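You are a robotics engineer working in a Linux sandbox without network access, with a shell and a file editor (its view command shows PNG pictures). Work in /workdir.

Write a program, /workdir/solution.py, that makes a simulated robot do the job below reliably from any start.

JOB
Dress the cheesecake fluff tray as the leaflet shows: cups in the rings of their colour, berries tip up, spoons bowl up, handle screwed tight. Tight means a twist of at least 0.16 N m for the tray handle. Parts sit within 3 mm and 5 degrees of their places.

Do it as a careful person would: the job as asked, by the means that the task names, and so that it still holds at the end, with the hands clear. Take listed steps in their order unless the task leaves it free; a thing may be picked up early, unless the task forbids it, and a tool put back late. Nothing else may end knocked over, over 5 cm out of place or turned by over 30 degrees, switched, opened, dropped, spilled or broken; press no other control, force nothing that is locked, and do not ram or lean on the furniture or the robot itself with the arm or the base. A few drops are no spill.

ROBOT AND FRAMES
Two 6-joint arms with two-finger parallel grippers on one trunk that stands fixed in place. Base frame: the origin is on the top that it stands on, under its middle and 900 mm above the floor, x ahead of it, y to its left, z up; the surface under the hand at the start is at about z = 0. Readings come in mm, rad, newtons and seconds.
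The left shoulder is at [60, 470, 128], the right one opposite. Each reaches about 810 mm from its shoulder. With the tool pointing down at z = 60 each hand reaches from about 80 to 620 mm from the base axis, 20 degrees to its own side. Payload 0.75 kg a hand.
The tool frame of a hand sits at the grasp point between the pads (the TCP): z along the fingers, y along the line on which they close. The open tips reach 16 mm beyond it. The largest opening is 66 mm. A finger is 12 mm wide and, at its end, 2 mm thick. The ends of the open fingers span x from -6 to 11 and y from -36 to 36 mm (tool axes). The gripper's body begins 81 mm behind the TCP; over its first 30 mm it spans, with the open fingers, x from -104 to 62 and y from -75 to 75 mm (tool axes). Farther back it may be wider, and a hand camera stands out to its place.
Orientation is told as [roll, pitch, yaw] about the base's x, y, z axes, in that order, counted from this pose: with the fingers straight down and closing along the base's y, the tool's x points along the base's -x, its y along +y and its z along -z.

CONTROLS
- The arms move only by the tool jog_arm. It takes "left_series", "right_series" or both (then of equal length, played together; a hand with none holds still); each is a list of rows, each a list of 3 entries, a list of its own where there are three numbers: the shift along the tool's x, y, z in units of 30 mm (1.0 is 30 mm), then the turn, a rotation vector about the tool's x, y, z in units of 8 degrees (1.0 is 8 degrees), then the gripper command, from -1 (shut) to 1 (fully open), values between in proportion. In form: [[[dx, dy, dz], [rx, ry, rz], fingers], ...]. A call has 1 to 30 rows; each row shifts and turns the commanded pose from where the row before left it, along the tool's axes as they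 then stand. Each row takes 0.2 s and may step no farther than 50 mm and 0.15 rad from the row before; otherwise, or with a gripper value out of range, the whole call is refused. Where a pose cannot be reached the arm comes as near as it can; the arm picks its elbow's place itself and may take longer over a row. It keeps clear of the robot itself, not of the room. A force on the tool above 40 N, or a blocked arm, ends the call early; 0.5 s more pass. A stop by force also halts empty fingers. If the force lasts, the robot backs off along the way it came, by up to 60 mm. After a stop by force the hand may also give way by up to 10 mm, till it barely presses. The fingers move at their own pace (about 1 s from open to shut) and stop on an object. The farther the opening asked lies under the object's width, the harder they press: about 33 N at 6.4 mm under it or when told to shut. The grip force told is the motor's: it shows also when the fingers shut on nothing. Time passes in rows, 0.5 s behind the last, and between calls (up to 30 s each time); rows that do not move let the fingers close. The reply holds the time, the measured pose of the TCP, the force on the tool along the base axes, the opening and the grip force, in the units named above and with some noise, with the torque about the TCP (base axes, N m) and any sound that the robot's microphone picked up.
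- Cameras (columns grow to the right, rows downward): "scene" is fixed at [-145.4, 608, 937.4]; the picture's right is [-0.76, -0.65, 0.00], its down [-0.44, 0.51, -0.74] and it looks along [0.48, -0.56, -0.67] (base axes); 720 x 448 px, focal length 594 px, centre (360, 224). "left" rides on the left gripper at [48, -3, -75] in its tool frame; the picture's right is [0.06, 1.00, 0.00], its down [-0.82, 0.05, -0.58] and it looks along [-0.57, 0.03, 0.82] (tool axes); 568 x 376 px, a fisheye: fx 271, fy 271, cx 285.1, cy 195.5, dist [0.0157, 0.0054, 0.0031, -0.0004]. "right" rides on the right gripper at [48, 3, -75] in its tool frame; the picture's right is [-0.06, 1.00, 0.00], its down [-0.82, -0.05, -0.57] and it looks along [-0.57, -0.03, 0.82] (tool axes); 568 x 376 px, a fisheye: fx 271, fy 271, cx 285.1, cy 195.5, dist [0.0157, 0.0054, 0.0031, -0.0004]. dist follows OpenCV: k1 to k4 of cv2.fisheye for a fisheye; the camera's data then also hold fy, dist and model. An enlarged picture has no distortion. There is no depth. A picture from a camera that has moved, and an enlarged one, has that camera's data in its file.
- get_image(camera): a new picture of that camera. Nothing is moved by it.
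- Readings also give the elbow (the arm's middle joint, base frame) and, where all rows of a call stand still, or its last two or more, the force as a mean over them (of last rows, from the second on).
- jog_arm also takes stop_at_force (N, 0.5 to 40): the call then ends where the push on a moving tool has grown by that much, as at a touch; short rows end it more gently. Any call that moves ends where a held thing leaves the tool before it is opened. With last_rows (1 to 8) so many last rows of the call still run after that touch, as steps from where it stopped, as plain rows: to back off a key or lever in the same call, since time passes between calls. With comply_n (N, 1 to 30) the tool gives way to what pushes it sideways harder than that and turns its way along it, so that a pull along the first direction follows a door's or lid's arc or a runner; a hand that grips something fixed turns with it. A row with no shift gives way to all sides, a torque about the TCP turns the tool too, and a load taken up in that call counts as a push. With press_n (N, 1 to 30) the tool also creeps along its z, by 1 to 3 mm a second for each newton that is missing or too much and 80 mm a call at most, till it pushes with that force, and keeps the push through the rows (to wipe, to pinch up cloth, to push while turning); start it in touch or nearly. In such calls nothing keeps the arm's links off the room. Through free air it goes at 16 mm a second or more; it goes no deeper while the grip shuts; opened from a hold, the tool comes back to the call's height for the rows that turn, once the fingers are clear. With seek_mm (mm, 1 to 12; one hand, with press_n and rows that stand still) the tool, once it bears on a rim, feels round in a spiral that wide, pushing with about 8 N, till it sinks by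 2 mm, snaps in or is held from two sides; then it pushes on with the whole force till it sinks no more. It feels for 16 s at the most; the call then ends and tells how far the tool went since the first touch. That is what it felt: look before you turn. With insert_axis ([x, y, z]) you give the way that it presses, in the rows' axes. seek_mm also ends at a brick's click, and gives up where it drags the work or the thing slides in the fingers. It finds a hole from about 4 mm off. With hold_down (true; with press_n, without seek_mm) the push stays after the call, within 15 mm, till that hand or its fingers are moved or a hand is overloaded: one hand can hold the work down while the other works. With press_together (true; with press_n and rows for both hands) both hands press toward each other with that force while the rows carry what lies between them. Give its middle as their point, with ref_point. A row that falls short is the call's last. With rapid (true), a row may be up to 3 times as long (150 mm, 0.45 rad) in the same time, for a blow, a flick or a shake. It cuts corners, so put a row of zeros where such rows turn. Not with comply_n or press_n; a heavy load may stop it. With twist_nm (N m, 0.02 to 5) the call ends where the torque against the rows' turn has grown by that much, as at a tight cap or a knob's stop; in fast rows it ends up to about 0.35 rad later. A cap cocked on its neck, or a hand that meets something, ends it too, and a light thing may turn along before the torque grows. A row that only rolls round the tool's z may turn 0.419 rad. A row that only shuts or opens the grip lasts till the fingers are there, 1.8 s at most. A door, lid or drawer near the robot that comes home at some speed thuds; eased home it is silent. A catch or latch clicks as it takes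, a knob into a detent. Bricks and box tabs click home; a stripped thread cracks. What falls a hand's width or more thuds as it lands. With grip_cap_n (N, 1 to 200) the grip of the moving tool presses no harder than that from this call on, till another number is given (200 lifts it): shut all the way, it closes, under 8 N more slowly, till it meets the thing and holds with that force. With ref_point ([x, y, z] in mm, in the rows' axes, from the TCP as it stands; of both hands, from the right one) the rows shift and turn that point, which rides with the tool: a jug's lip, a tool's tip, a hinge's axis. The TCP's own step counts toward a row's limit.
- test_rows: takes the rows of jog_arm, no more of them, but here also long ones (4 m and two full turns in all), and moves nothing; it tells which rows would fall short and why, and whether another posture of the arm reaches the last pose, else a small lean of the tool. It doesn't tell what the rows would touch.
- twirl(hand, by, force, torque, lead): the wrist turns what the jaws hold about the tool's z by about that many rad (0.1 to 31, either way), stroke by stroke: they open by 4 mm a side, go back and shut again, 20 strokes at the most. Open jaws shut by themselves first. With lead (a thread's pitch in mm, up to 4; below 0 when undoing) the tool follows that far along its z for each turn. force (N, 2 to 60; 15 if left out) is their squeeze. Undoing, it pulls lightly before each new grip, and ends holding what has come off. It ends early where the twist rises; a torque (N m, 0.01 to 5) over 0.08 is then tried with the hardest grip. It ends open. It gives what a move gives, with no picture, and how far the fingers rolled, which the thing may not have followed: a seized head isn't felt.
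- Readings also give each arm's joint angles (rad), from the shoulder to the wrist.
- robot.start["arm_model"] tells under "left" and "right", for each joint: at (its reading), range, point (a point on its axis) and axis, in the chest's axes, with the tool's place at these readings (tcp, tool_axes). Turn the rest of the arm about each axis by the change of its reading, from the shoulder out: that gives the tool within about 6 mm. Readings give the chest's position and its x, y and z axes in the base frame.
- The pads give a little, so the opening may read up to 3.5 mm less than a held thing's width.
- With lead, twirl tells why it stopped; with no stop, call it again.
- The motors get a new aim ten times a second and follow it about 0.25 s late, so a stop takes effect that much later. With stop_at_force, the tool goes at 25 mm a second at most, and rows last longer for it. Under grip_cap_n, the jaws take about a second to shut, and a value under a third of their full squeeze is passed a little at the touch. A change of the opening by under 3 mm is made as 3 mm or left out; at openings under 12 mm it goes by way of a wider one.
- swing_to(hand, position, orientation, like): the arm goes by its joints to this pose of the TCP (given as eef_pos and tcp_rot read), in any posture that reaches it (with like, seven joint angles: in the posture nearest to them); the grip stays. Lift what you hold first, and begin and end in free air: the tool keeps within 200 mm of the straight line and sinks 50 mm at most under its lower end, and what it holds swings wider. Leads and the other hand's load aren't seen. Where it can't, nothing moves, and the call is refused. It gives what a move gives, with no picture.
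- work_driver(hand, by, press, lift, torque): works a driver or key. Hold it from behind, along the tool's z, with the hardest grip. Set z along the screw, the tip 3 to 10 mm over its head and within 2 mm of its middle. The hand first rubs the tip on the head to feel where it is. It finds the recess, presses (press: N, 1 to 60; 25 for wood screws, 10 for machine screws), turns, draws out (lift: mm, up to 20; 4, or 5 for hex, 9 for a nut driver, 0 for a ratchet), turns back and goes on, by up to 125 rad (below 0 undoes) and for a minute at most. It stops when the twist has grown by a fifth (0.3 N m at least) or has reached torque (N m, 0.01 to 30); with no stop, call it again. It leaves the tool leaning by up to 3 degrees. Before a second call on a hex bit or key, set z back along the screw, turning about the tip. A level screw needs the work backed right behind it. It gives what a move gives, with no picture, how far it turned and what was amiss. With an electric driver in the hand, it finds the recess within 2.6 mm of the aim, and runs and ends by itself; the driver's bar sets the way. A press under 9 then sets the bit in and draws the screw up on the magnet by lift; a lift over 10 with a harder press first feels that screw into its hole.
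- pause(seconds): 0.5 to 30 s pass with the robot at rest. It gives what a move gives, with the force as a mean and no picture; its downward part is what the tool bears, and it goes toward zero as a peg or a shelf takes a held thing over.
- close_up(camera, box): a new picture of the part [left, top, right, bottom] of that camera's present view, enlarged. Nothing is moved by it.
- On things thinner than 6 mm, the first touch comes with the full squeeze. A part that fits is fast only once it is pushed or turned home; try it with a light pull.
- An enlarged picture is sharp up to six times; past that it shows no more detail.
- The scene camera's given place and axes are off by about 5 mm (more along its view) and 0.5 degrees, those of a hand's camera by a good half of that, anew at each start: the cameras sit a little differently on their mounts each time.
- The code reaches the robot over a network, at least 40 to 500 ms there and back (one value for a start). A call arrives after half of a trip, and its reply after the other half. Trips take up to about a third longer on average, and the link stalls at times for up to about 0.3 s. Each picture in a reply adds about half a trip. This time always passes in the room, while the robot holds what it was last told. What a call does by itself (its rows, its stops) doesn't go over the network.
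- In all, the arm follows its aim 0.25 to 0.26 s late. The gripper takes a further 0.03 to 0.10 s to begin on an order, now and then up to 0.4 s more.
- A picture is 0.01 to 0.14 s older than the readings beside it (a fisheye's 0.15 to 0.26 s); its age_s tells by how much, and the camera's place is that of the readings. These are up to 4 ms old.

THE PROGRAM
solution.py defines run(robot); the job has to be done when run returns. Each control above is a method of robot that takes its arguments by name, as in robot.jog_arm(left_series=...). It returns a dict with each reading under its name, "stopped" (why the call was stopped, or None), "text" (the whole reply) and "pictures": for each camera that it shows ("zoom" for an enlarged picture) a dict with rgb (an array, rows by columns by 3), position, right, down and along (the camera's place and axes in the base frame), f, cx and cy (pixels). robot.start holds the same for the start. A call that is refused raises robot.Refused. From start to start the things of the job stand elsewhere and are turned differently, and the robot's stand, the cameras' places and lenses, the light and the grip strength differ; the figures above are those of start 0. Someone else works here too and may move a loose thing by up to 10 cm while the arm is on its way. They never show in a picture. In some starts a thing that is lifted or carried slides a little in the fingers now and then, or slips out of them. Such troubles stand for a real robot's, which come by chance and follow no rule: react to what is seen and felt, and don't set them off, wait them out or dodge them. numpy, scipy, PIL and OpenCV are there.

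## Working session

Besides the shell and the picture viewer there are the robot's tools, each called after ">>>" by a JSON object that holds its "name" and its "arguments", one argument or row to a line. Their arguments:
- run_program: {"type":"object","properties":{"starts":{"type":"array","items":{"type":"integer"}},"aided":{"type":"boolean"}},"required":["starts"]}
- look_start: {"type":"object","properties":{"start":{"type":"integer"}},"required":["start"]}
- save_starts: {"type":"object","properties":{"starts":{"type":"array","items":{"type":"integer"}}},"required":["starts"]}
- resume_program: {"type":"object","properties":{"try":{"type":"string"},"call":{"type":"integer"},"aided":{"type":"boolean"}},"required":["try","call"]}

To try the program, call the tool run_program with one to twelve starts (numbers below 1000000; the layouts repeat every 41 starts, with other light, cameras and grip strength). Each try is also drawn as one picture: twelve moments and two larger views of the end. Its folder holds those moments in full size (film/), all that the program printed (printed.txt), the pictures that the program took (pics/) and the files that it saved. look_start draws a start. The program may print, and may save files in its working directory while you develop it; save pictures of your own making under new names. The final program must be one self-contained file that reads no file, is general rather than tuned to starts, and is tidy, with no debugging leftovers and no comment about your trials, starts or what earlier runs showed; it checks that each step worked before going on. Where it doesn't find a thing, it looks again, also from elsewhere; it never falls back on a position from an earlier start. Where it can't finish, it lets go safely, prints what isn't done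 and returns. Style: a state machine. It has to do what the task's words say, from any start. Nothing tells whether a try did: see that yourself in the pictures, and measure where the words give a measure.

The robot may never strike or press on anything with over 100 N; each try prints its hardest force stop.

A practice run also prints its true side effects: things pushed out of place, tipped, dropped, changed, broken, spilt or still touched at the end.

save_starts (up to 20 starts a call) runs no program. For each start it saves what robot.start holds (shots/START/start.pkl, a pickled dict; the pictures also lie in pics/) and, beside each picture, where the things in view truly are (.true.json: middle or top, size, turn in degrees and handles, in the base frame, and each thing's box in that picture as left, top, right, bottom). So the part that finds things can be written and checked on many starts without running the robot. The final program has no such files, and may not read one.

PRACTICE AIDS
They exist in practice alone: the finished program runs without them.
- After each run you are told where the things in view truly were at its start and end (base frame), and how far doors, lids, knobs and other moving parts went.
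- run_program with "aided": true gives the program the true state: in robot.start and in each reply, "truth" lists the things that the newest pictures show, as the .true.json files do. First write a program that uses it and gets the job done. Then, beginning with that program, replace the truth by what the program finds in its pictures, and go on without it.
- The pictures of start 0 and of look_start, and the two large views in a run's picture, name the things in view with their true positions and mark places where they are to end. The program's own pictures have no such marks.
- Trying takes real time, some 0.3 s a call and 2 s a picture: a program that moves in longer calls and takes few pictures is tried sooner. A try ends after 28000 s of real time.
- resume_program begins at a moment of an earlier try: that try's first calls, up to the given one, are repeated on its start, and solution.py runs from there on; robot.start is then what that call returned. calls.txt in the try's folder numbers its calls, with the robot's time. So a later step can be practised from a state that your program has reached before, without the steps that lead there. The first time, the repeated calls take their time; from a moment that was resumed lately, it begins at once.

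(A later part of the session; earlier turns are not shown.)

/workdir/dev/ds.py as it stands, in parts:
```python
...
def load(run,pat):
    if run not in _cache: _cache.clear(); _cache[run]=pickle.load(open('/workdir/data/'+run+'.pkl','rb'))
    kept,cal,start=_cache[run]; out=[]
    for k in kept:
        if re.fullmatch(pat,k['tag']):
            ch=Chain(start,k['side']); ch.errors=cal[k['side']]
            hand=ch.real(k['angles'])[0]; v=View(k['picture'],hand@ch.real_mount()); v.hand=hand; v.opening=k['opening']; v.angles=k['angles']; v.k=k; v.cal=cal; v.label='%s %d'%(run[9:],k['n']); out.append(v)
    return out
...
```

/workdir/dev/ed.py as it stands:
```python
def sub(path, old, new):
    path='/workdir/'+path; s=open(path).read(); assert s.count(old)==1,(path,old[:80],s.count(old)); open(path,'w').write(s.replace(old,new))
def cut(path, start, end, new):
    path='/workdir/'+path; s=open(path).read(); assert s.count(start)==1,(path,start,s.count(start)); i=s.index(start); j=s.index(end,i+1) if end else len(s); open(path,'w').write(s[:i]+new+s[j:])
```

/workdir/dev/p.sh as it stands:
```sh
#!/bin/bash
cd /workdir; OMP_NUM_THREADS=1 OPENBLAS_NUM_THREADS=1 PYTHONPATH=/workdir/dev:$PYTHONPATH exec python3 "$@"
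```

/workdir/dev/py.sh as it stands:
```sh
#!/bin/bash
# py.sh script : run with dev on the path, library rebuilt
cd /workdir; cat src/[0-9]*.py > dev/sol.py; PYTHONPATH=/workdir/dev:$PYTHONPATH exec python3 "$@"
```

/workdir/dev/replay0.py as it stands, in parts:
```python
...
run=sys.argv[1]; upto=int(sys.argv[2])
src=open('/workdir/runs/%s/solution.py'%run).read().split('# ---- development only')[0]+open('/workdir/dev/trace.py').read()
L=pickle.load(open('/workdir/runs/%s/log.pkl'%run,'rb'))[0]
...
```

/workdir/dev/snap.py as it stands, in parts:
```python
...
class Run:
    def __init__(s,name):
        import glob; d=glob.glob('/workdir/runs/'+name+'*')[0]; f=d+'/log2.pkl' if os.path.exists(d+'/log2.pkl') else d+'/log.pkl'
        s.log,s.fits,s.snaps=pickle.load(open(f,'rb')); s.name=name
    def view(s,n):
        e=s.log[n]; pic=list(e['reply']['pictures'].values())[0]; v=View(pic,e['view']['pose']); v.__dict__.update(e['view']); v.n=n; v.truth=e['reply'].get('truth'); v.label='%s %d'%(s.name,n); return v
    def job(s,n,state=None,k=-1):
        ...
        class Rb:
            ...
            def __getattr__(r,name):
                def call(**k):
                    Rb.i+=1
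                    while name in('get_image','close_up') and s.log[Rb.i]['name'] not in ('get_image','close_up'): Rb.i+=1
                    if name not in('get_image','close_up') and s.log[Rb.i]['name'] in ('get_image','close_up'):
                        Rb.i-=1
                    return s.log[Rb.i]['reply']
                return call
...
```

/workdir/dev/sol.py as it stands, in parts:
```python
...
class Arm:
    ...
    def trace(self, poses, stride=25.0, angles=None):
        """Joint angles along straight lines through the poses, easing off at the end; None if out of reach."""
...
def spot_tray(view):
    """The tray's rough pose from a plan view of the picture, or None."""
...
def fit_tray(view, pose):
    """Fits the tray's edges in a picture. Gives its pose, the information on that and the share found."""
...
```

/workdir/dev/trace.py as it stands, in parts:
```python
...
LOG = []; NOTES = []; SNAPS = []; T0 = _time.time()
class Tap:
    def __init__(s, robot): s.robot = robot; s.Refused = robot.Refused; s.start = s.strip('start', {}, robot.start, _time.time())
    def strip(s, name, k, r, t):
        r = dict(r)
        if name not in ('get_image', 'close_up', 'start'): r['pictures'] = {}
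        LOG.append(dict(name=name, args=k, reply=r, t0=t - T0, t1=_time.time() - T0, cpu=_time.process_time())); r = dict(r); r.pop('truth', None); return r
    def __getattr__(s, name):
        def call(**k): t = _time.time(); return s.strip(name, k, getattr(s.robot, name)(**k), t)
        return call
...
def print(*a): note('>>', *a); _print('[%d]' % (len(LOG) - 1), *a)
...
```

>>> {"name": "run_program", "arguments": {
  "starts": [2,7,13,14,15,16,17,18,20,21],
  "aided": true
}}

```text
start 2: the program did not end by itself; ended at 1596 s after 1045 calls; force stops 0; side effects: none; picture: runs/025_start2/film.png
truly, at the start (base frame, mm): round serving tray middle [325.0, 40.0, 87.0], turned -90.0 degrees; vanilla fluff cup middle [430.0, 360.0, 98.0], turned -90.0 degrees; strawberry fluff cup middle [335.0, 255.0, 98.0], turned -90.0 degrees; cocoa fluff cup middle [240.0, 360.0, 98.0], turned -90.0 degrees; vanilla fluff cup middle [240.0, 255.0, 98.0], turned -90.0 degrees; strawberry fluff cup middle [335.0, 360.0, 98.0], turned -90.0 degrees; cocoa fluff cup middle [430.0, 255.0, 98.0], turned -90.0 degrees; tasting spoon middle [435.0, -144.0, 116.0], turned -90.0 degrees; tasting spoon middle [435.0, -178.0, 116.0], turned -90.0 degrees; tasting spoon middle [435.0, -212.0, 116.0], turned -90.0 degrees; tasting spoon middle [435.0, -246.0, 116.0], turned -90.0 degrees; tasting spoon middle [435.0, -280.0, 116.0], turned -90.0 degrees; tasting spoon middle [435.0, -314.0, 116.0], turned -90.0 degrees; garnish berry middle [345.0, -161.0, 81.0], turned -90.0 degrees; garnish berry middle [346.0, -222.0, 81.0], turned -20.0 degrees; garnish berry middle [345.0, -284.0, 81.0], turned 50.0 degrees
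truly, at the end (base frame, mm): round serving tray middle [325.0, 40.0, 87.0], turned -90.0 degrees; vanilla fluff cup middle [325.0, 119.0, 107.0], turned -121.0 degrees; strawberry fluff cup middle [256.0, 80.0, 107.0], turned -100.0 degrees; cocoa fluff cup middle [394.0, 79.0, 107.0], turned -110.0 degrees; vanilla fluff cup middle [325.0, -40.0, 107.0], turned -90.0 degrees; strawberry fluff cup middle [394.0, 0.0, 107.0], turned -120.0 degrees; cocoa fluff cup middle [255.0, 0.0, 107.0], turned -130.0 degrees; tasting spoon middle [274.0, -48.0, 134.0], turned -92.0 degrees; tasting spoon middle [377.0, -48.0, 134.0], turned -92.0 degrees; tasting spoon middle [221.0, 42.0, 134.0], turned -92.0 degrees; tasting spoon middle [429.0, 42.0, 134.0], turned -89.0 degrees; tasting spoon middle [274.0, 132.0, 134.0], turned -92.0 degrees; tasting spoon middle [377.0, 132.0, 134.0], turned -91.0 degrees; garnish berry middle [394.0, 0.0, 150.0], turned -70.0 degrees; garnish berry middle [397.0, 80.0, 150.0], turned -10.0 degrees; garnish berry middle [325.0, 120.0, 150.0], turned 78.0 degrees
[219] The spoon sits 4.1 mm off.
[302] In lower: the spoon does not go into its seat.
[327] The spoon sits 2.3 mm off.
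[382] In lower: the spoon does not go into its seat.
[482] In carry: the right arm was stopped in row 12 (right hand): the held thing left the tool; the commanded pose is now the measured one.
[541] In carry: TEST drop at [320.4 -52.  156. ].
[883] The spoon sits 0.4 mm off.
[883] The berry sits 2.2 mm off.
[883] The berry sits 2.2 mm off.
[883] The berry sits 2.1 mm off.
[905] In lower: the spoon does not go into its seat.
[1008] The berry sits 2.2 mm off.

start 7: the program ran to its end; ended at 2159 s after 1164 calls; force stops 0; side effects: none; picture: runs/025_start7/film.png
truly, at the start (base frame, mm): round serving tray middle [325.0, 40.0, 87.0], turned -90.0 degrees; vanilla fluff cup middle [430.0, 360.0, 98.0], turned -90.0 degrees; strawberry fluff cup middle [335.0, 255.0, 98.0], turned -90.0 degrees; cocoa fluff cup middle [240.0, 360.0, 98.0], turned -90.0 degrees; vanilla fluff cup middle [240.0, 255.0, 98.0], turned -90.0 degrees; strawberry fluff cup middle [335.0, 360.0, 98.0], turned -90.0 degrees; cocoa fluff cup middle [430.0, 255.0, 98.0], turned -90.0 degrees; tasting spoon middle [435.0, -144.0, 116.0], turned -90.0 degrees; tasting spoon middle [435.0, -178.0, 116.0], turned -90.0 degrees; tasting spoon middle [435.0, -212.0, 116.0], turned -90.0 degrees; tasting spoon middle [435.0, -246.0, 116.0], turned -90.0 degrees; tasting spoon middle [435.0, -280.0, 116.0], turned -90.0 degrees; tasting spoon middle [435.0, -314.0, 116.0], turned -90.0 degrees; garnish berry middle [345.0, -161.0, 81.0], turned -90.0 degrees; garnish berry middle [346.0, -222.0, 81.0], turned -20.0 degrees; garnish berry middle [345.0, -284.0, 81.0], turned 50.0 degrees
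truly, at the end (base frame, mm): round serving tray middle [325.0, 39.0, 87.0], turned -90.0 degrees; vanilla fluff cup middle [326.0, 118.0, 107.0], turned -126.0 degrees; strawberry fluff cup middle [395.0, -1.0, 107.0], turned -100.0 degrees; cocoa fluff cup middle [395.0, 79.0, 107.0], turned -109.0 degrees; vanilla fluff cup middle [326.0, -41.0, 107.0], turned -90.0 degrees; strawberry fluff cup middle [256.0, 80.0, 107.0], turned -53.0 degrees; cocoa fluff cup middle [256.0, -1.0, 107.0], turned -103.0 degrees; tasting spoon middle [271.0, -51.0, 134.0], turned -90.0 degrees; tasting spoon middle [376.0, -51.0, 134.0], turned -90.0 degrees; tasting spoon middle [220.0, 41.0, 134.0], turned -91.0 degrees; tasting spoon middle [429.0, 41.0, 134.0], turned -91.0 degrees; tasting spoon middle [274.0, 132.0, 134.0], turned -92.0 degrees; tasting spoon middle [377.0, 131.0, 134.0], turned -90.0 degrees; garnish berry middle [258.0, 0.0, 150.0], turned -39.0 degrees; garnish berry middle [256.0, 80.0, 150.0], turned -10.0 degrees; garnish berry middle [396.0, 80.0, 150.0], turned 11.0 degrees
[68] In carry: TEST drop at [391.3 139.5 137.9].
[346] In lower: the spoon does not go into its seat.
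[394] In lower: the spoon does not go into its seat.
[467] In lower: the spoon does not go into its seat.
[498] In carry: TEST drop at [329.9 103.2 183.8].
[525] The spoon sits 4.7 mm off.
[838] The berry sits 4.1 mm off.
[838] The berry sits 2.2 mm off.
[891] The berry sits 1.9 mm off.
[931] The berry sits 2.0 mm off.
[1126] The tray is dressed.
[1164] wall 2938 cpu 283 {'start': (1, 0), 'jog_arm': (746, 1833), 'get_image': (214, 325), 'close_up': (204, 305)}

start 13: the program ran to its end; ended at 129 s after 68 calls; force stops 0; side effects: none; picture: runs/025_start13/film.png
truly, at the start (base frame, mm): round serving tray middle [325.0, 40.0, 87.0], turned -90.0 degrees; vanilla fluff cup middle [430.0, 360.0, 98.0], turned -90.0 degrees; strawberry fluff cup middle [335.0, 255.0, 98.0], turned -90.0 degrees; cocoa fluff cup middle [240.0, 360.0, 98.0], turned -90.0 degrees; vanilla fluff cup middle [240.0, 255.0, 98.0], turned -90.0 degrees; strawberry fluff cup middle [335.0, 360.0, 98.0], turned -90.0 degrees; cocoa fluff cup middle [430.0, 255.0, 98.0], turned -90.0 degrees; tasting spoon middle [435.0, -144.0, 116.0], turned -90.0 degrees; tasting spoon middle [435.0, -178.0, 116.0], turned -90.0 degrees; tasting spoon middle [435.0, -212.0, 116.0], turned -90.0 degrees; tasting spoon middle [435.0, -246.0, 116.0], turned -90.0 degrees; tasting spoon middle [435.0, -280.0, 116.0], turned -90.0 degrees; tasting spoon middle [435.0, -314.0, 116.0], turned -90.0 degrees; garnish berry middle [345.0, -161.0, 81.0], turned -90.0 degrees; garnish berry middle [346.0, -222.0, 81.0], turned -20.0 degrees; garnish berry middle [345.0, -284.0, 81.0], turned 50.0 degrees
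truly, at the end (base frame, mm): round serving tray middle [325.0, 40.0, 87.0], turned -90.0 degrees; vanilla fluff cup middle [430.0, 360.0, 98.0], turned -90.0 degrees; strawberry fluff cup middle [335.0, 255.0, 98.0], turned -90.0 degrees; cocoa fluff cup middle [240.0, 360.0, 98.0], turned -90.0 degrees; vanilla fluff cup middle [240.0, 255.0, 98.0], turned -90.0 degrees; strawberry fluff cup middle [335.0, 360.0, 98.0], turned -90.0 degrees; cocoa fluff cup middle [430.0, 255.0, 98.0], turned -90.0 degrees; tasting spoon middle [435.0, -144.0, 116.0], turned -90.0 degrees; tasting spoon middle [435.0, -178.0, 116.0], turned -90.0 degrees; tasting spoon middle [435.0, -212.0, 116.0], turned -90.0 degrees; tasting spoon middle [435.0, -246.0, 116.0], turned -90.0 degrees; tasting spoon middle [435.0, -280.0, 116.0], turned -90.0 degrees; tasting spoon middle [435.0, -314.0, 116.0], turned -90.0 degrees; garnish berry middle [345.0, -161.0, 81.0], turned -90.0 degrees; garnish berry middle [346.0, -222.0, 81.0], turned -20.0 degrees; garnish berry middle [345.0, -284.0, 81.0], turned 50.0 degrees
[23] In survey: the right camera saw too little of the tray.
[45] In survey: the right camera saw too little of the tray.
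[67] In survey: the right camera saw too little of the tray.
[68] Not done: anything.
[68] Traceback (most recent call last):
  File "solution.py", line 2611, in run
    try: prologue(job, tap); job.run(); epilogue(job, tap)
                                        ~~~~~~~~^^^^^^^^^^
  File "solution.py", line 2627, in epilogue
    for seat in job.table.seats[12:18]:
                ^^^^^^^^^^^^^^^
AttributeError: 'NoneType' object has no attribute 'seats'

[68] wall 141 cpu 5 {'start': (1, 0), 'jog_arm': (35, 79), 'get_image': (33, 51)}

start 14: the program ran to its end; ended at 1803 s after 968 calls; force stops 0; side effects: none; picture: runs/025_start14/film.png
truly, at the start (base frame, mm): round serving tray middle [325.0, -10.0, 87.0], turned -90.0 degrees; vanilla fluff cup middle [430.0, 310.0, 98.0], turned -90.0 degrees; strawberry fluff cup middle [335.0, 205.0, 98.0], turned -90.0 degrees; cocoa fluff cup middle [240.0, 310.0, 98.0], turned -90.0 degrees; vanilla fluff cup middle [240.0, 205.0, 98.0], turned -90.0 degrees; strawberry fluff cup middle [335.0, 310.0, 98.0], turned -90.0 degrees; cocoa fluff cup middle [430.0, 205.0, 98.0], turned -90.0 degrees; tasting spoon middle [435.0, -194.0, 116.0], turned -90.0 degrees; tasting spoon middle [435.0, -228.0, 116.0], turned -90.0 degrees; tasting spoon middle [435.0, -262.0, 116.0], turned -90.0 degrees; tasting spoon middle [435.0, -296.0, 116.0], turned -90.0 degrees; tasting spoon middle [435.0, -330.0, 116.0], turned -90.0 degrees; tasting spoon middle [435.0, -364.0, 116.0], turned -90.0 degrees; garnish berry middle [345.0, -211.0, 81.0], turned -90.0 degrees; garnish berry middle [345.0, -272.0, 81.0], turned -20.0 degrees; garnish berry middle [345.0, -334.0, 81.0], turned 50.0 degrees
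truly, at the end (base frame, mm): round serving tray middle [322.0, -12.0, 87.0], turned -90.0 degrees; vanilla fluff cup middle [323.0, 67.0, 107.0], turned -141.0 degrees; strawberry fluff cup middle [254.0, 28.0, 107.0], turned -120.0 degrees; cocoa fluff cup middle [252.0, -53.0, 107.0], turned -121.0 degrees; vanilla fluff cup middle [323.0, -92.0, 107.0], turned -90.0 degrees; strawberry fluff cup middle [392.0, -52.0, 107.0], turned -129.0 degrees; cocoa fluff cup middle [392.0, 27.0, 107.0], turned -104.0 degrees; tasting spoon middle [270.0, -100.0, 134.0], turned -91.0 degrees; tasting spoon middle [374.0, -100.0, 134.0], turned -89.0 degrees; tasting spoon middle [218.0, -10.0, 134.0], turned -89.0 degrees; tasting spoon middle [426.0, -11.0, 134.0], turned -90.0 degrees; tasting spoon middle [270.0, 80.0, 134.0], turned -91.0 degrees; tasting spoon middle [375.0, 80.0, 134.0], turned -91.0 degrees; garnish berry middle [323.0, -92.0, 150.0], turned -121.0 degrees; garnish berry middle [391.0, -52.0, 150.0], turned 11.0 degrees; garnish berry middle [251.0, -55.0, 146.0], turned -172.0 degrees
[230] The spoon sits 5.2 mm off.
[278] In lower: the spoon does not go into its seat.
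[329] The spoon sits 3.4 mm off.
[516] In carry: TEST drop at [ 347.5 -332.6  125.9].
[610] In carry: the right arm was stopped in row 4 (right hand): the held thing left the tool; the commanded pose is now the measured one.
[705] The berry sits 2.0 mm off.
[705] The berry sits 3.2 mm off.
[705] The berry sits 3.3 mm off.
[926] The tray is dressed.
[968] wall 2511 cpu 205 {'start': (1, 0), 'jog_arm': (627, 1666), 'get_image': (177, 259), 'close_up': (164, 261)}

start 15: the program ran to its end; ended at 2105 s after 1030 calls; force stops 0; side effects: none; picture: runs/025_start15/film.png
truly, at the start (base frame, mm): round serving tray middle [325.0, -10.0, 87.0], turned -90.0 degrees; vanilla fluff cup middle [430.0, 310.0, 98.0], turned -90.0 degrees; strawberry fluff cup middle [335.0, 205.0, 98.0], turned -90.0 degrees; cocoa fluff cup middle [240.0, 310.0, 98.0], turned -90.0 degrees; vanilla fluff cup middle [240.0, 205.0, 98.0], turned -90.0 degrees; strawberry fluff cup middle [335.0, 310.0, 98.0], turned -90.0 degrees; cocoa fluff cup middle [430.0, 205.0, 98.0], turned -90.0 degrees; tasting spoon middle [435.0, -194.0, 116.0], turned -90.0 degrees; tasting spoon middle [435.0, -228.0, 116.0], turned -90.0 degrees; tasting spoon middle [435.0, -262.0, 116.0], turned -90.0 degrees; tasting spoon middle [435.0, -296.0, 116.0], turned -90.0 degrees; tasting spoon middle [435.0, -330.0, 116.0], turned -90.0 degrees; tasting spoon middle [435.0, -364.0, 116.0], turned -90.0 degrees; garnish berry middle [345.0, -211.0, 81.0], turned -90.0 degrees; garnish berry middle [345.0, -272.0, 81.0], turned -20.0 degrees; garnish berry middle [345.0, -334.0, 81.0], turned 50.0 degrees
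truly, at the end (base frame, mm): round serving tray middle [325.0, -10.0, 87.0], turned -90.0 degrees; vanilla fluff cup middle [326.0, 70.0, 107.0], turned -142.0 degrees; strawberry fluff cup middle [255.0, 30.0, 107.0], turned -120.0 degrees; cocoa fluff cup middle [257.0, -50.0, 107.0], turned -111.0 degrees; vanilla fluff cup middle [325.0, -90.0, 107.0], turned -90.0 degrees; strawberry fluff cup middle [394.0, -49.0, 107.0], turned -111.0 degrees; cocoa fluff cup middle [395.0, 30.0, 107.0], turned -102.0 degrees; tasting spoon middle [273.0, -99.0, 134.0], turned -91.0 degrees; tasting spoon middle [383.0, -101.0, 133.0], turned -93.0 degrees; tasting spoon middle [221.0, -8.0, 134.0], turned -90.0 degrees; tasting spoon middle [429.0, -11.0, 134.0], turned -91.0 degrees; tasting spoon middle [275.0, 82.0, 134.0], turned -90.0 degrees; tasting spoon middle [377.0, 82.0, 134.0], turned -89.0 degrees; garnish berry middle [257.0, -50.0, 150.0], turned -31.0 degrees; garnish berry middle [396.0, -49.0, 150.0], turned 0.0 degrees; garnish berry middle [256.0, 30.0, 150.0], turned 72.0 degrees
[83] The cup is not where it should be.
[145] In carry: the left arm was stopped in row 6 (left hand): the held thing left the tool; the commanded pose is now the measured one.
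[285] In lower: the spoon does not go into its seat.
[323] In lower: the spoon does not go into its seat.
[327] In carry: TEST drop at [425.9  -8.3 125.4].
[367] In lower: the spoon does not go into its seat.
[529] In carry: TEST drop at [358.4 -91.3 211.6].
[556] The spoon sits 4.9 mm off.
[556] The berry sits 2.2 mm off.
[672] The spoon sits 5.0 mm off.
[672] The berry sits 2.3 mm off.
[714] The spoon sits 5.3 mm off.
[727] In carry: TEST drop at [297.4 -47.8 187. ].
[754] The spoon sits 4.9 mm off.
[754] The berry sits 1.9 mm off.
[864] In search: the right arm was short of its aim.
[987] The spoon sits 5.2 mm off.
[988] Not done: spoon, berry, handle, tightening the handle.
[1030] wall 2874 cpu 401 {'start': (1, 0), 'jog_arm': (604, 1614), 'get_image': (200, 286), 'close_up': (226, 322)}

start 16: the program ran to its end; ended at 237 s after 121 calls; force stops 0; side effects: none; picture: runs/025_start16/film.png
truly, at the start (base frame, mm): round serving tray middle [325.0, 40.0, 87.0], turned -90.0 degrees; vanilla fluff cup middle [430.0, 360.0, 98.0], turned -90.0 degrees; strawberry fluff cup middle [335.0, 255.0, 98.0], turned -90.0 degrees; cocoa fluff cup middle [240.0, 360.0, 98.0], turned -90.0 degrees; vanilla fluff cup middle [240.0, 255.0, 98.0], turned -90.0 degrees; strawberry fluff cup middle [335.0, 360.0, 98.0], turned -90.0 degrees; cocoa fluff cup middle [430.0, 255.0, 98.0], turned -90.0 degrees; tasting spoon middle [435.0, -144.0, 116.0], turned -90.0 degrees; tasting spoon middle [435.0, -178.0, 116.0], turned -90.0 degrees; tasting spoon middle [435.0, -212.0, 116.0], turned -90.0 degrees; tasting spoon middle [435.0, -246.0, 116.0], turned -90.0 degrees; tasting spoon middle [435.0, -280.0, 116.0], turned -90.0 degrees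; tasting spoon middle [435.0, -314.0, 116.0], turned -90.0 degrees; garnish berry middle [345.0, -161.0, 81.0], turned -90.0 degrees; garnish berry middle [346.0, -222.0, 81.0], turned -20.0 degrees; garnish berry middle [345.0, -284.0, 81.0], turned 50.0 degrees
truly, at the end (base frame, mm): round serving tray middle [325.0, 40.0, 87.0], turned -90.0 degrees; vanilla fluff cup middle [430.0, 360.0, 98.0], turned -90.0 degrees; strawberry fluff cup middle [335.0, 255.0, 98.0], turned -90.0 degrees; cocoa fluff cup middle [240.0, 360.0, 98.0], turned -90.0 degrees; vanilla fluff cup middle [240.0, 255.0, 98.0], turned -90.0 degrees; strawberry fluff cup middle [335.0, 360.0, 98.0], turned -90.0 degrees; cocoa fluff cup middle [430.0, 255.0, 98.0], turned -90.0 degrees; tasting spoon middle [435.0, -144.0, 116.0], turned -90.0 degrees; tasting spoon middle [435.0, -178.0, 116.0], turned -90.0 degrees; tasting spoon middle [435.0, -212.0, 116.0], turned -90.0 degrees; tasting spoon middle [435.0, -246.0, 116.0], turned -90.0 degrees; tasting spoon middle [435.0, -280.0, 116.0], turned -90.0 degrees; tasting spoon middle [435.0, -314.0, 116.0], turned -90.0 degrees; garnish berry middle [345.0, -161.0, 81.0], turned -90.0 degrees; garnish berry middle [346.0, -222.0, 81.0], turned -20.0 degrees; garnish berry middle [345.0, -284.0, 81.0], turned 50.0 degrees
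[40] In survey: the left camera saw too little of the tray.
[80] In survey: the left camera saw too little of the tray.
[120] In survey: the left camera saw too little of the tray.
[121] Not done: anything.
[121] Traceback (most recent call last):
  File "solution.py", line 2611, in run
    try: prologue(job, tap); job.run(); epilogue(job, tap)
                                        ~~~~~~~~^^^^^^^^^^
  File "solution.py", line 2627, in epilogue
    for seat in job.table.seats[12:18]:
                ^^^^^^^^^^^^^^^
AttributeError: 'NoneType' object has no attribute 'seats'

[121] wall 237 cpu 12 {'start': (1, 0), 'jog_arm': (64, 130), 'get_image': (57, 76)}

start 17: the program ran to its end; ended at 1926 s after 1211 calls; force stops 0; side effects: none; picture: runs/025_start17/film.png
truly, at the start (base frame, mm): round serving tray middle [325.0, -10.0, 87.0], turned -90.0 degrees; vanilla fluff cup middle [430.0, 310.0, 98.0], turned -90.0 degrees; strawberry fluff cup middle [335.0, 205.0, 98.0], turned -90.0 degrees; cocoa fluff cup middle [240.0, 310.0, 98.0], turned -90.0 degrees; vanilla fluff cup middle [240.0, 205.0, 98.0], turned -90.0 degrees; strawberry fluff cup middle [335.0, 310.0, 98.0], turned -90.0 degrees; cocoa fluff cup middle [430.0, 205.0, 98.0], turned -90.0 degrees; tasting spoon middle [435.0, -194.0, 116.0], turned -90.0 degrees; tasting spoon middle [435.0, -228.0, 116.0], turned -90.0 degrees; tasting spoon middle [435.0, -262.0, 116.0], turned -90.0 degrees; tasting spoon middle [435.0, -296.0, 116.0], turned -90.0 degrees; tasting spoon middle [435.0, -330.0, 116.0], turned -90.0 degrees; tasting spoon middle [435.0, -364.0, 116.0], turned -90.0 degrees; garnish berry middle [345.0, -210.0, 81.0], turned -90.0 degrees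; garnish berry middle [346.0, -272.0, 81.0], turned -20.0 degrees; garnish berry middle [345.0, -333.0, 81.0], turned 50.0 degrees
truly, at the end (base frame, mm): round serving tray middle [325.0, -10.0, 87.0], turned -90.0 degrees; vanilla fluff cup middle [325.0, 70.0, 107.0], turned -141.0 degrees; strawberry fluff cup middle [256.0, 29.0, 107.0], turned -115.0 degrees; cocoa fluff cup middle [255.0, -50.0, 107.0], turned -99.0 degrees; vanilla fluff cup middle [325.0, -90.0, 107.0], turned -85.0 degrees; strawberry fluff cup middle [394.0, -50.0, 107.0], turned -117.0 degrees; cocoa fluff cup middle [394.0, 31.0, 107.0], turned -104.0 degrees; tasting spoon middle [274.0, -100.0, 134.0], turned 90.0 degrees; tasting spoon middle [378.0, -100.0, 134.0], turned -90.0 degrees; tasting spoon middle [223.0, -10.0, 134.0], turned -90.0 degrees; tasting spoon middle [429.0, -12.0, 134.0], turned -90.0 degrees; tasting spoon middle [274.0, 80.0, 134.0], turned -90.0 degrees; tasting spoon middle [377.0, 79.0, 134.0], turned -91.0 degrees; garnish berry middle [258.0, -50.0, 150.0], turned -31.0 degrees; garnish berry middle [396.0, -50.0, 150.0], turned 10.0 degrees; garnish berry middle [255.0, 31.0, 150.0], turned 68.0 degrees
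[93] In carry: the left arm was stopped in row 8 (left hand): the held thing left the tool; the commanded pose is now the measured one.
[157] In carry: the left arm was stopped in row 7 (left hand): the held thing left the tool; the commanded pose is now the measured one.
[182] In carry: TEST drop at [233.4 109.7 116.7].
[233] The cup is not where it should be.
[378] In lower: the spoon does not go into its seat.
[620] In carry: TEST drop at [ 306.9 -171.4  143.7].
[789] The berry sits 2.0 mm off.
[789] The berry sits 2.9 mm off.
[789] The berry sits 3.0 mm off.
[875] The berry sits 2.5 mm off.
[924] The berry sits 2.1 mm off.
[979] In carry: TEST drop at [315.1 -25.1 134.5].
[1006] The spoon sits 5.2 mm off.
[1089] The spoon sits 4.0 mm off.
[1089] The berry is not where it should be.
[1169] Not done: handle, tightening the handle.
[1211] wall 2830 cpu 359 {'start': (1, 0), 'jog_arm': (746, 1724), 'get_image': (225, 262), 'close_up': (240, 299)}

start 18: the program did not end by itself; ended at 1374 s after 858 calls; force stops 0; side effects: none; picture: runs/025_start18/film.png
truly, at the start (base frame, mm): round serving tray middle [325.0, -10.0, 87.0], turned -90.0 degrees; vanilla fluff cup middle [430.0, 310.0, 98.0], turned -90.0 degrees; strawberry fluff cup middle [335.0, 205.0, 98.0], turned -90.0 degrees; cocoa fluff cup middle [240.0, 310.0, 98.0], turned -90.0 degrees; vanilla fluff cup middle [240.0, 205.0, 98.0], turned -90.0 degrees; strawberry fluff cup middle [335.0, 310.0, 98.0], turned -90.0 degrees; cocoa fluff cup middle [430.0, 205.0, 98.0], turned -90.0 degrees; tasting spoon middle [435.0, -194.0, 116.0], turned -90.0 degrees; tasting spoon middle [435.0, -228.0, 116.0], turned -90.0 degrees; tasting spoon middle [435.0, -262.0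, 116.0], turned -90.0 degrees; tasting spoon middle [435.0, -296.0, 116.0], turned -90.0 degrees; tasting spoon middle [435.0, -330.0, 116.0], turned -90.0 degrees; garnish berry middle [345.0, -211.0, 81.0], turned -90.0 degrees; garnish berry middle [345.0, -272.0, 81.0], turned -20.0 degrees; garnish berry middle [345.0, -334.0, 81.0], turned 50.0 degrees; garnish berry middle [282.0, -210.0, 81.0], turned 120.0 degrees
truly, at the end (base frame, mm): round serving tray middle [325.0, -10.0, 87.0], turned -90.0 degrees; vanilla fluff cup middle [325.0, 71.0, 107.0], turned -140.0 degrees; strawberry fluff cup middle [256.0, 31.0, 107.0], turned -120.0 degrees; cocoa fluff cup middle [255.0, -50.0, 107.0], turned -110.0 degrees; vanilla fluff cup middle [325.0, -90.0, 107.0], turned -100.0 degrees; strawberry fluff cup middle [395.0, -49.0, 107.0], turned -131.0 degrees; cocoa fluff cup middle [395.0, 31.0, 107.0], turned -110.0 degrees; tasting spoon middle [273.0, -99.0, 134.0], turned -90.0 degrees; tasting spoon middle [377.0, -98.0, 134.0], turned -91.0 degrees; tasting spoon middle [222.0, -12.0, 134.0], turned -90.0 degrees; tasting spoon middle [272.0, 79.0, 134.0], turned -90.0 degrees; tasting spoon middle [429.0, -11.0, 134.0], turned -90.0 degrees; tasting spoon middle [378.0, 82.0, 134.0], turned -89.0 degrees; garnish berry middle [258.0, -49.0, 150.0], turned -23.0 degrees; garnish berry middle [395.0, -49.0, 150.0], turned 10.0 degrees; garnish berry middle [323.0, 71.0, 150.0], turned 121.0 degrees
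[248] The spoon sits 3.9 mm off.
[323] In lower: the spoon does not go into its seat.
[448] In carry: TEST drop at [ 337.3 -105.   170.1].
[727] The berry sits 1.9 mm off.
[787] In carry: TEST drop at [315.5 -24.7 132.8].
[843] Not done: handle, tightening the handle.

start 20: the program ran to its end; ended at 2849 s after 1511 calls; force stops 0; side effects: none; picture: runs/025_start20/film.png
truly, at the start (base frame, mm): round serving tray middle [325.0, -10.0, 87.0], turned -90.0 degrees; vanilla fluff cup middle [430.0, 310.0, 98.0], turned -90.0 degrees; strawberry fluff cup middle [335.0, 205.0, 98.0], turned -90.0 degrees; cocoa fluff cup middle [240.0, 310.0, 98.0], turned -90.0 degrees; vanilla fluff cup middle [240.0, 205.0, 98.0], turned -90.0 degrees; strawberry fluff cup middle [335.0, 310.0, 98.0], turned -90.0 degrees; cocoa fluff cup middle [430.0, 205.0, 98.0], turned -90.0 degrees; tasting spoon middle [435.0, -194.0, 116.0], turned -90.0 degrees; tasting spoon middle [435.0, -228.0, 116.0], turned -90.0 degrees; tasting spoon middle [435.0, -262.0, 116.0], turned -90.0 degrees; tasting spoon middle [435.0, -296.0, 116.0], turned -90.0 degrees; tasting spoon middle [435.0, -330.0, 116.0], turned -90.0 degrees; tasting spoon middle [435.0, -364.0, 116.0], turned -90.0 degrees; garnish berry middle [345.0, -211.0, 81.0], turned -90.0 degrees; garnish berry middle [345.0, -272.0, 81.0], turned -20.0 degrees; garnish berry middle [345.0, -334.0, 81.0], turned 50.0 degrees
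truly, at the end (base frame, mm): round serving tray middle [324.0, -12.0, 87.0], turned -90.0 degrees; vanilla fluff cup middle [324.0, 68.0, 107.0], turned -140.0 degrees; strawberry fluff cup middle [255.0, 28.0, 107.0], turned -120.0 degrees; cocoa fluff cup middle [255.0, -52.0, 107.0], turned -110.0 degrees; vanilla fluff cup middle [324.0, -93.0, 107.0], turned -90.0 degrees; strawberry fluff cup middle [392.0, -53.0, 107.0], turned -148.0 degrees; cocoa fluff cup middle [393.0, 28.0, 107.0], turned -100.0 degrees; tasting spoon middle [375.0, -101.0, 134.0], turned -91.0 degrees; tasting spoon middle [220.0, -10.0, 134.0], turned -91.0 degrees; tasting spoon middle [428.0, -15.0, 134.0], turned -91.0 degrees; tasting spoon middle [441.0, -297.0, 115.0], turned -88.0 degrees; tasting spoon middle [272.0, 81.0, 134.0], turned -89.0 degrees; tasting spoon middle [376.0, 80.0, 134.0], turned -90.0 degrees; garnish berry middle [256.0, -51.0, 150.0], turned -72.0 degrees; garnish berry middle [393.0, -52.0, 150.0], turned -1.0 degrees; garnish berry middle [393.0, 30.0, 150.0], turned 49.0 degrees
[457] The spoon sits 2.9 mm off.
[517] The spoon sits 6.5 mm off.
[545] The spoon sits 3.8 mm off.
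[599] The spoon sits 5.5 mm off.
[693] The spoon sits 6.2 mm off.
[736] In carry: TEST drop at [346.2 -64.4 188. ].
[875] In lower: the berry does not go into its seat.
[1213] The berry sits 2.8 mm off.
[1267] In carry: TEST drop at [ 227.5 -327.   101.7].
[1431] The berry sits 2.0 mm off.
[1469] Not done: spoon.
[1511] wall 3628 cpu 536 {'start': (1, 0), 'jog_arm': (935, 2134), 'get_image': (312, 382), 'close_up': (264, 341)}

start 21: the program ran to its end; ended at 2399 s after 1228 calls; force stops 0; side effects: none; picture: runs/025_start21/film.png
truly, at the start (base frame, mm): round serving tray middle [325.0, 40.0, 87.0], turned -90.0 degrees; vanilla fluff cup middle [430.0, 360.0, 98.0], turned -90.0 degrees; strawberry fluff cup middle [335.0, 255.0, 98.0], turned -90.0 degrees; cocoa fluff cup middle [240.0, 360.0, 98.0], turned -90.0 degrees; vanilla fluff cup middle [240.0, 255.0, 98.0], turned -90.0 degrees; strawberry fluff cup middle [335.0, 360.0, 98.0], turned -90.0 degrees; cocoa fluff cup middle [430.0, 255.0, 98.0], turned -90.0 degrees; tasting spoon middle [435.0, -144.0, 116.0], turned -90.0 degrees; tasting spoon middle [435.0, -178.0, 116.0], turned -90.0 degrees; tasting spoon middle [435.0, -212.0, 116.0], turned -90.0 degrees; tasting spoon middle [435.0, -246.0, 116.0], turned -90.0 degrees; tasting spoon middle [435.0, -280.0, 116.0], turned -90.0 degrees; tasting spoon middle [435.0, -314.0, 116.0], turned -90.0 degrees; garnish berry middle [345.0, -161.0, 81.0], turned -90.0 degrees; garnish berry middle [346.0, -222.0, 81.0], turned -20.0 degrees; garnish berry middle [345.0, -284.0, 81.0], turned 50.0 degrees
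truly, at the end (base frame, mm): round serving tray middle [326.0, 39.0, 87.0], turned -90.0 degrees; vanilla fluff cup middle [327.0, 119.0, 107.0], turned -130.0 degrees; strawberry fluff cup middle [257.0, 80.0, 107.0], turned -100.0 degrees; cocoa fluff cup middle [395.0, 79.0, 107.0], turned -99.0 degrees; vanilla fluff cup middle [326.0, -41.0, 107.0], turned -90.0 degrees; strawberry fluff cup middle [396.0, -1.0, 107.0], turned -120.0 degrees; cocoa fluff cup middle [257.0, -2.0, 107.0], turned -135.0 degrees; tasting spoon middle [439.0, -143.0, 115.0], turned -67.0 degrees; tasting spoon middle [435.0, -178.0, 116.0], turned -90.0 degrees; tasting spoon middle [435.0, -212.0, 116.0], turned -90.0 degrees; tasting spoon middle [435.0, -246.0, 116.0], turned -90.0 degrees; tasting spoon middle [435.0, -280.0, 116.0], turned -90.0 degrees; tasting spoon middle [435.0, -314.0, 116.0], turned -90.0 degrees; garnish berry middle [258.0, -1.0, 150.0], turned -80.0 degrees; garnish berry middle [397.0, 0.0, 150.0], turned -39.0 degrees; garnish berry middle [325.0, -40.0, 150.0], turned 49.0 degrees
[399] The spoon is not where it should be.
[472] In carry: TEST drop at [ 331.1 -238.1  117.1].
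[638] The berry sits 3.2 mm off.
[638] The berry sits 2.7 mm off.
[638] The berry sits 2.3 mm off.
[716] In carry: TEST drop at [294.6 -15.7 177.4].
[727] The berry sits 2.2 mm off.
[1190] Not done: spoon, spoon, spoon, spoon, spoon, spoon.
[1228] wall 3127 cpu 502 {'start': (1, 0), 'jog_arm': (817, 1893), 'get_image': (298, 336), 'close_up': (113, 128)}
```

```bash
cd /workdir; for s in 2 18; do tail -3 runs/025_start$s/printed.txt; tail -4 runs/025_start$s/notes.txt | cut -c1-200; tail -2 runs/025_start$s/calls.txt | cut -c1-200; ls runs/025_start$s; done; dmesg 2>/dev/null | tail -3; free -m; du -sh runs/025* | head -12; df -h /workdir | tail -1; cat /sys/fs/cgroup/memory.events 2>/dev/null
```

```text
[883] The berry sits 2.1 mm off.
[905] In lower: the spoon does not go into its seat.
[1008] The berry sits 2.2 mm off.
1045    judge sp [274. 132.] 0.53 [-0.4  2.2 -0.2] 2.9 true (274.0, 132.0, 134.0, 3)
1045    judge sp [223.  42.] 0.58 [-0.4  2.1  0. ] 3.7 true (221.0, 42.0, 134.0, 4)
1045    judge sp [275. -48.] 0.51 [-0.2  2.3  0.1] 2.8 true (274.0, -48.0, 134.0, 2)
1045    judge sp [379. -47.] 0.55 [-0.3  1.8  0. ] 3.0 true (377.0, -48.0, 134.0, 3)
1044 1595.3 s close_up
1045 1595.5 s close_up
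calls.txt
film
film.png
notes.txt
pics
printed.txt
solution.py
[727] The berry sits 1.9 mm off.
[787] In carry: TEST drop at [315.5 -24.7 132.8].
[843] Not done: handle, tightening the handle.
843 >> Not done: handle, tightening the handle.
843 EPILOGUE cocoa
856    lie [395.6  26.7 148.5] 0@0 r1.49 c0.66 n216
856 EPILOGUE vanilla
857 1369.8 s jog_arm
858 1374.1 s jog_arm
calls.txt
film
film.png
notes.txt
pics
printed.txt
solution.py
               total        used        free      shared  buff/cache   available
Mem:            3984         355        3214          13         653        3628
Swap:              0           0           0
38M	runs/025_start13
394M	runs/025_start14
517M	runs/025_start15
61M	runs/025_start16
554M	runs/025_start17
120M	runs/025_start18
140M	runs/025_start2
682M	runs/025_start20
460M	runs/025_start21
491M	runs/025_start7
/dev/vda        252G   13G   69G  16% /
```

```bash
cd /workdir && ls runs/025_start13/pics | head -8; ls runs/025_start14/pics | tail -4; python3 - <<'EOF'
import pickle,numpy as np,cv2,sys
sys.path.insert(0,'dev'); import sol
log=pickle.load(open('runs/025_start13/log.pkl','rb'))[0]
import glob
P=sorted(glob.glob('runs/025_start13/pics/*.png')); print(len(P))
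for n,e in enumerate(log[:8]):
    for k,p in e['reply']['pictures'].items():
        a=np.asarray(p['rgb']); print(n,k,a.dtype,a.shape,[f[-16:] for f in P[:12] if cv2.imread(f).shape==a.shape and (cv2.imread(f)[...,::-1]==a).all()])
EOF
cat dev/pics.py
```

```text
000_left.json
000_left.png
000_right.json
000_right.png
000_scene.json
000_scene.png
004_right.json
004_right.png
996_zoom.json
996_zoom.png
998_zoom.json
998_zoom.png
36
0 scene uint8 (448, 720, 3) ['cs/000_scene.png']
0 right uint8 (376, 568, 3) ['cs/000_right.png']
0 left uint8 (376, 568, 3) ['ics/000_left.png']
3 right uint8 (376, 568, 3) ['cs/004_right.png']
5 right uint8 (376, 568, 3) ['cs/006_right.png']
7 right uint8 (376, 568, 3) ['cs/009_right.png']
import sys; from snap import *
# pics.py RUN n n n : raw pictures
r=Run(sys.argv[1]); ims=[];L=[]
for n in [int(x) for x in sys.argv[2:]]:
    while r.log[n]['name'] not in('get_image','close_up'): n+=1
    ims.append(r.shown(n,1.0)); L.append(str(n))
montage(ims,4,w=360,labels=['']*len(ims))
```

```bash
cd /workdir && cat > /tmp/e7.py <<'EOF'
from ed import *
T='dev/trace.py'
sub(T,"""        LOG.append(dict(name=name, args=k, reply=r, t0""","""        slim = dict(r, pictures={c: dict(p, rgb=_store(p['rgb'])) for c, p in r['pictures'].items()})
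        LOG.append(dict(name=name, args=k, reply=slim, t0""")
sub(T,"class Tap:","""def _store(rgb):
    rgb = np.ascontiguousarray(rgb, np.uint8)
    with open('rgb.bin', 'ab') as f: at = f.tell(); f.write(rgb.tobytes())
    return at, rgb.shape
class Tap:""")
sub('dev/snap.py',"s.name=name\n","""s.name=name; s.dir=d
        for p in s.log[0]['reply']['pictures'].values(): s.load(p)
    def load(s,p):
        if isinstance(p['rgb'],tuple): at,shape=p['rgb']; p['rgb']=np.memmap(s.dir+'/rgb.bin',np.uint8,'r',at,shape)
        return p
""")
sub('dev/snap.py',"pic=list(e['reply']['pictures'].values())[0]","pic=s.load(list(e['reply']['pictures'].values())[0])")
sub('dev/snap.py',"                    return s.log[Rb.i]['reply']","                    for p in s.log[Rb.i]['reply']['pictures'].values(): s.load(p)\n                    return s.log[Rb.i]['reply']")
EOF
bash dev/p.sh /tmp/e7.py && cat > /tmp/s1.py <<'EOF'
from snap import *
ims=[]
for name,rg in (('025_start13',range(1,24)),('025_start16',range(22,41))):
    r=Run(name); out=[]
    for n in rg:
        if r.log[n]['name']!='get_image': continue
        v=r.view(n); p=spot_tray(v); sh=fit_tray(v,p)[2] if p is not None else -1; out.append('%d:%.2f'%(n,sh))
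        if len(out) in (2,4,6,9): ims.append(v.rgb.astype(np.uint8)[...,::-1].copy())
    print(name,out)
cv2.imwrite('/tmp/v.png',cv2.resize(np.vstack([np.hstack(ims[:4]),np.hstack(ims[4:8])]),None,fx=.7,fy=.7,interpolation=cv2.INTER_AREA))
EOF
bash dev/py.sh /tmp/s1.py
```

```text
025_start13 ['3:0.90', '5:-1.00', '7:0.83', '9:-1.00', '11:-1.00', '13:-1.00', '15:-1.00', '17:0.80', '19:0.82', '21:-1.00', '23:0.91']
025_start16 ['23:0.93', '26:0.86', '28:-1.00', '30:0.82', '32:-1.00', '34:0.86', '36:-1.00', '38:-1.00', '40:0.93']
```

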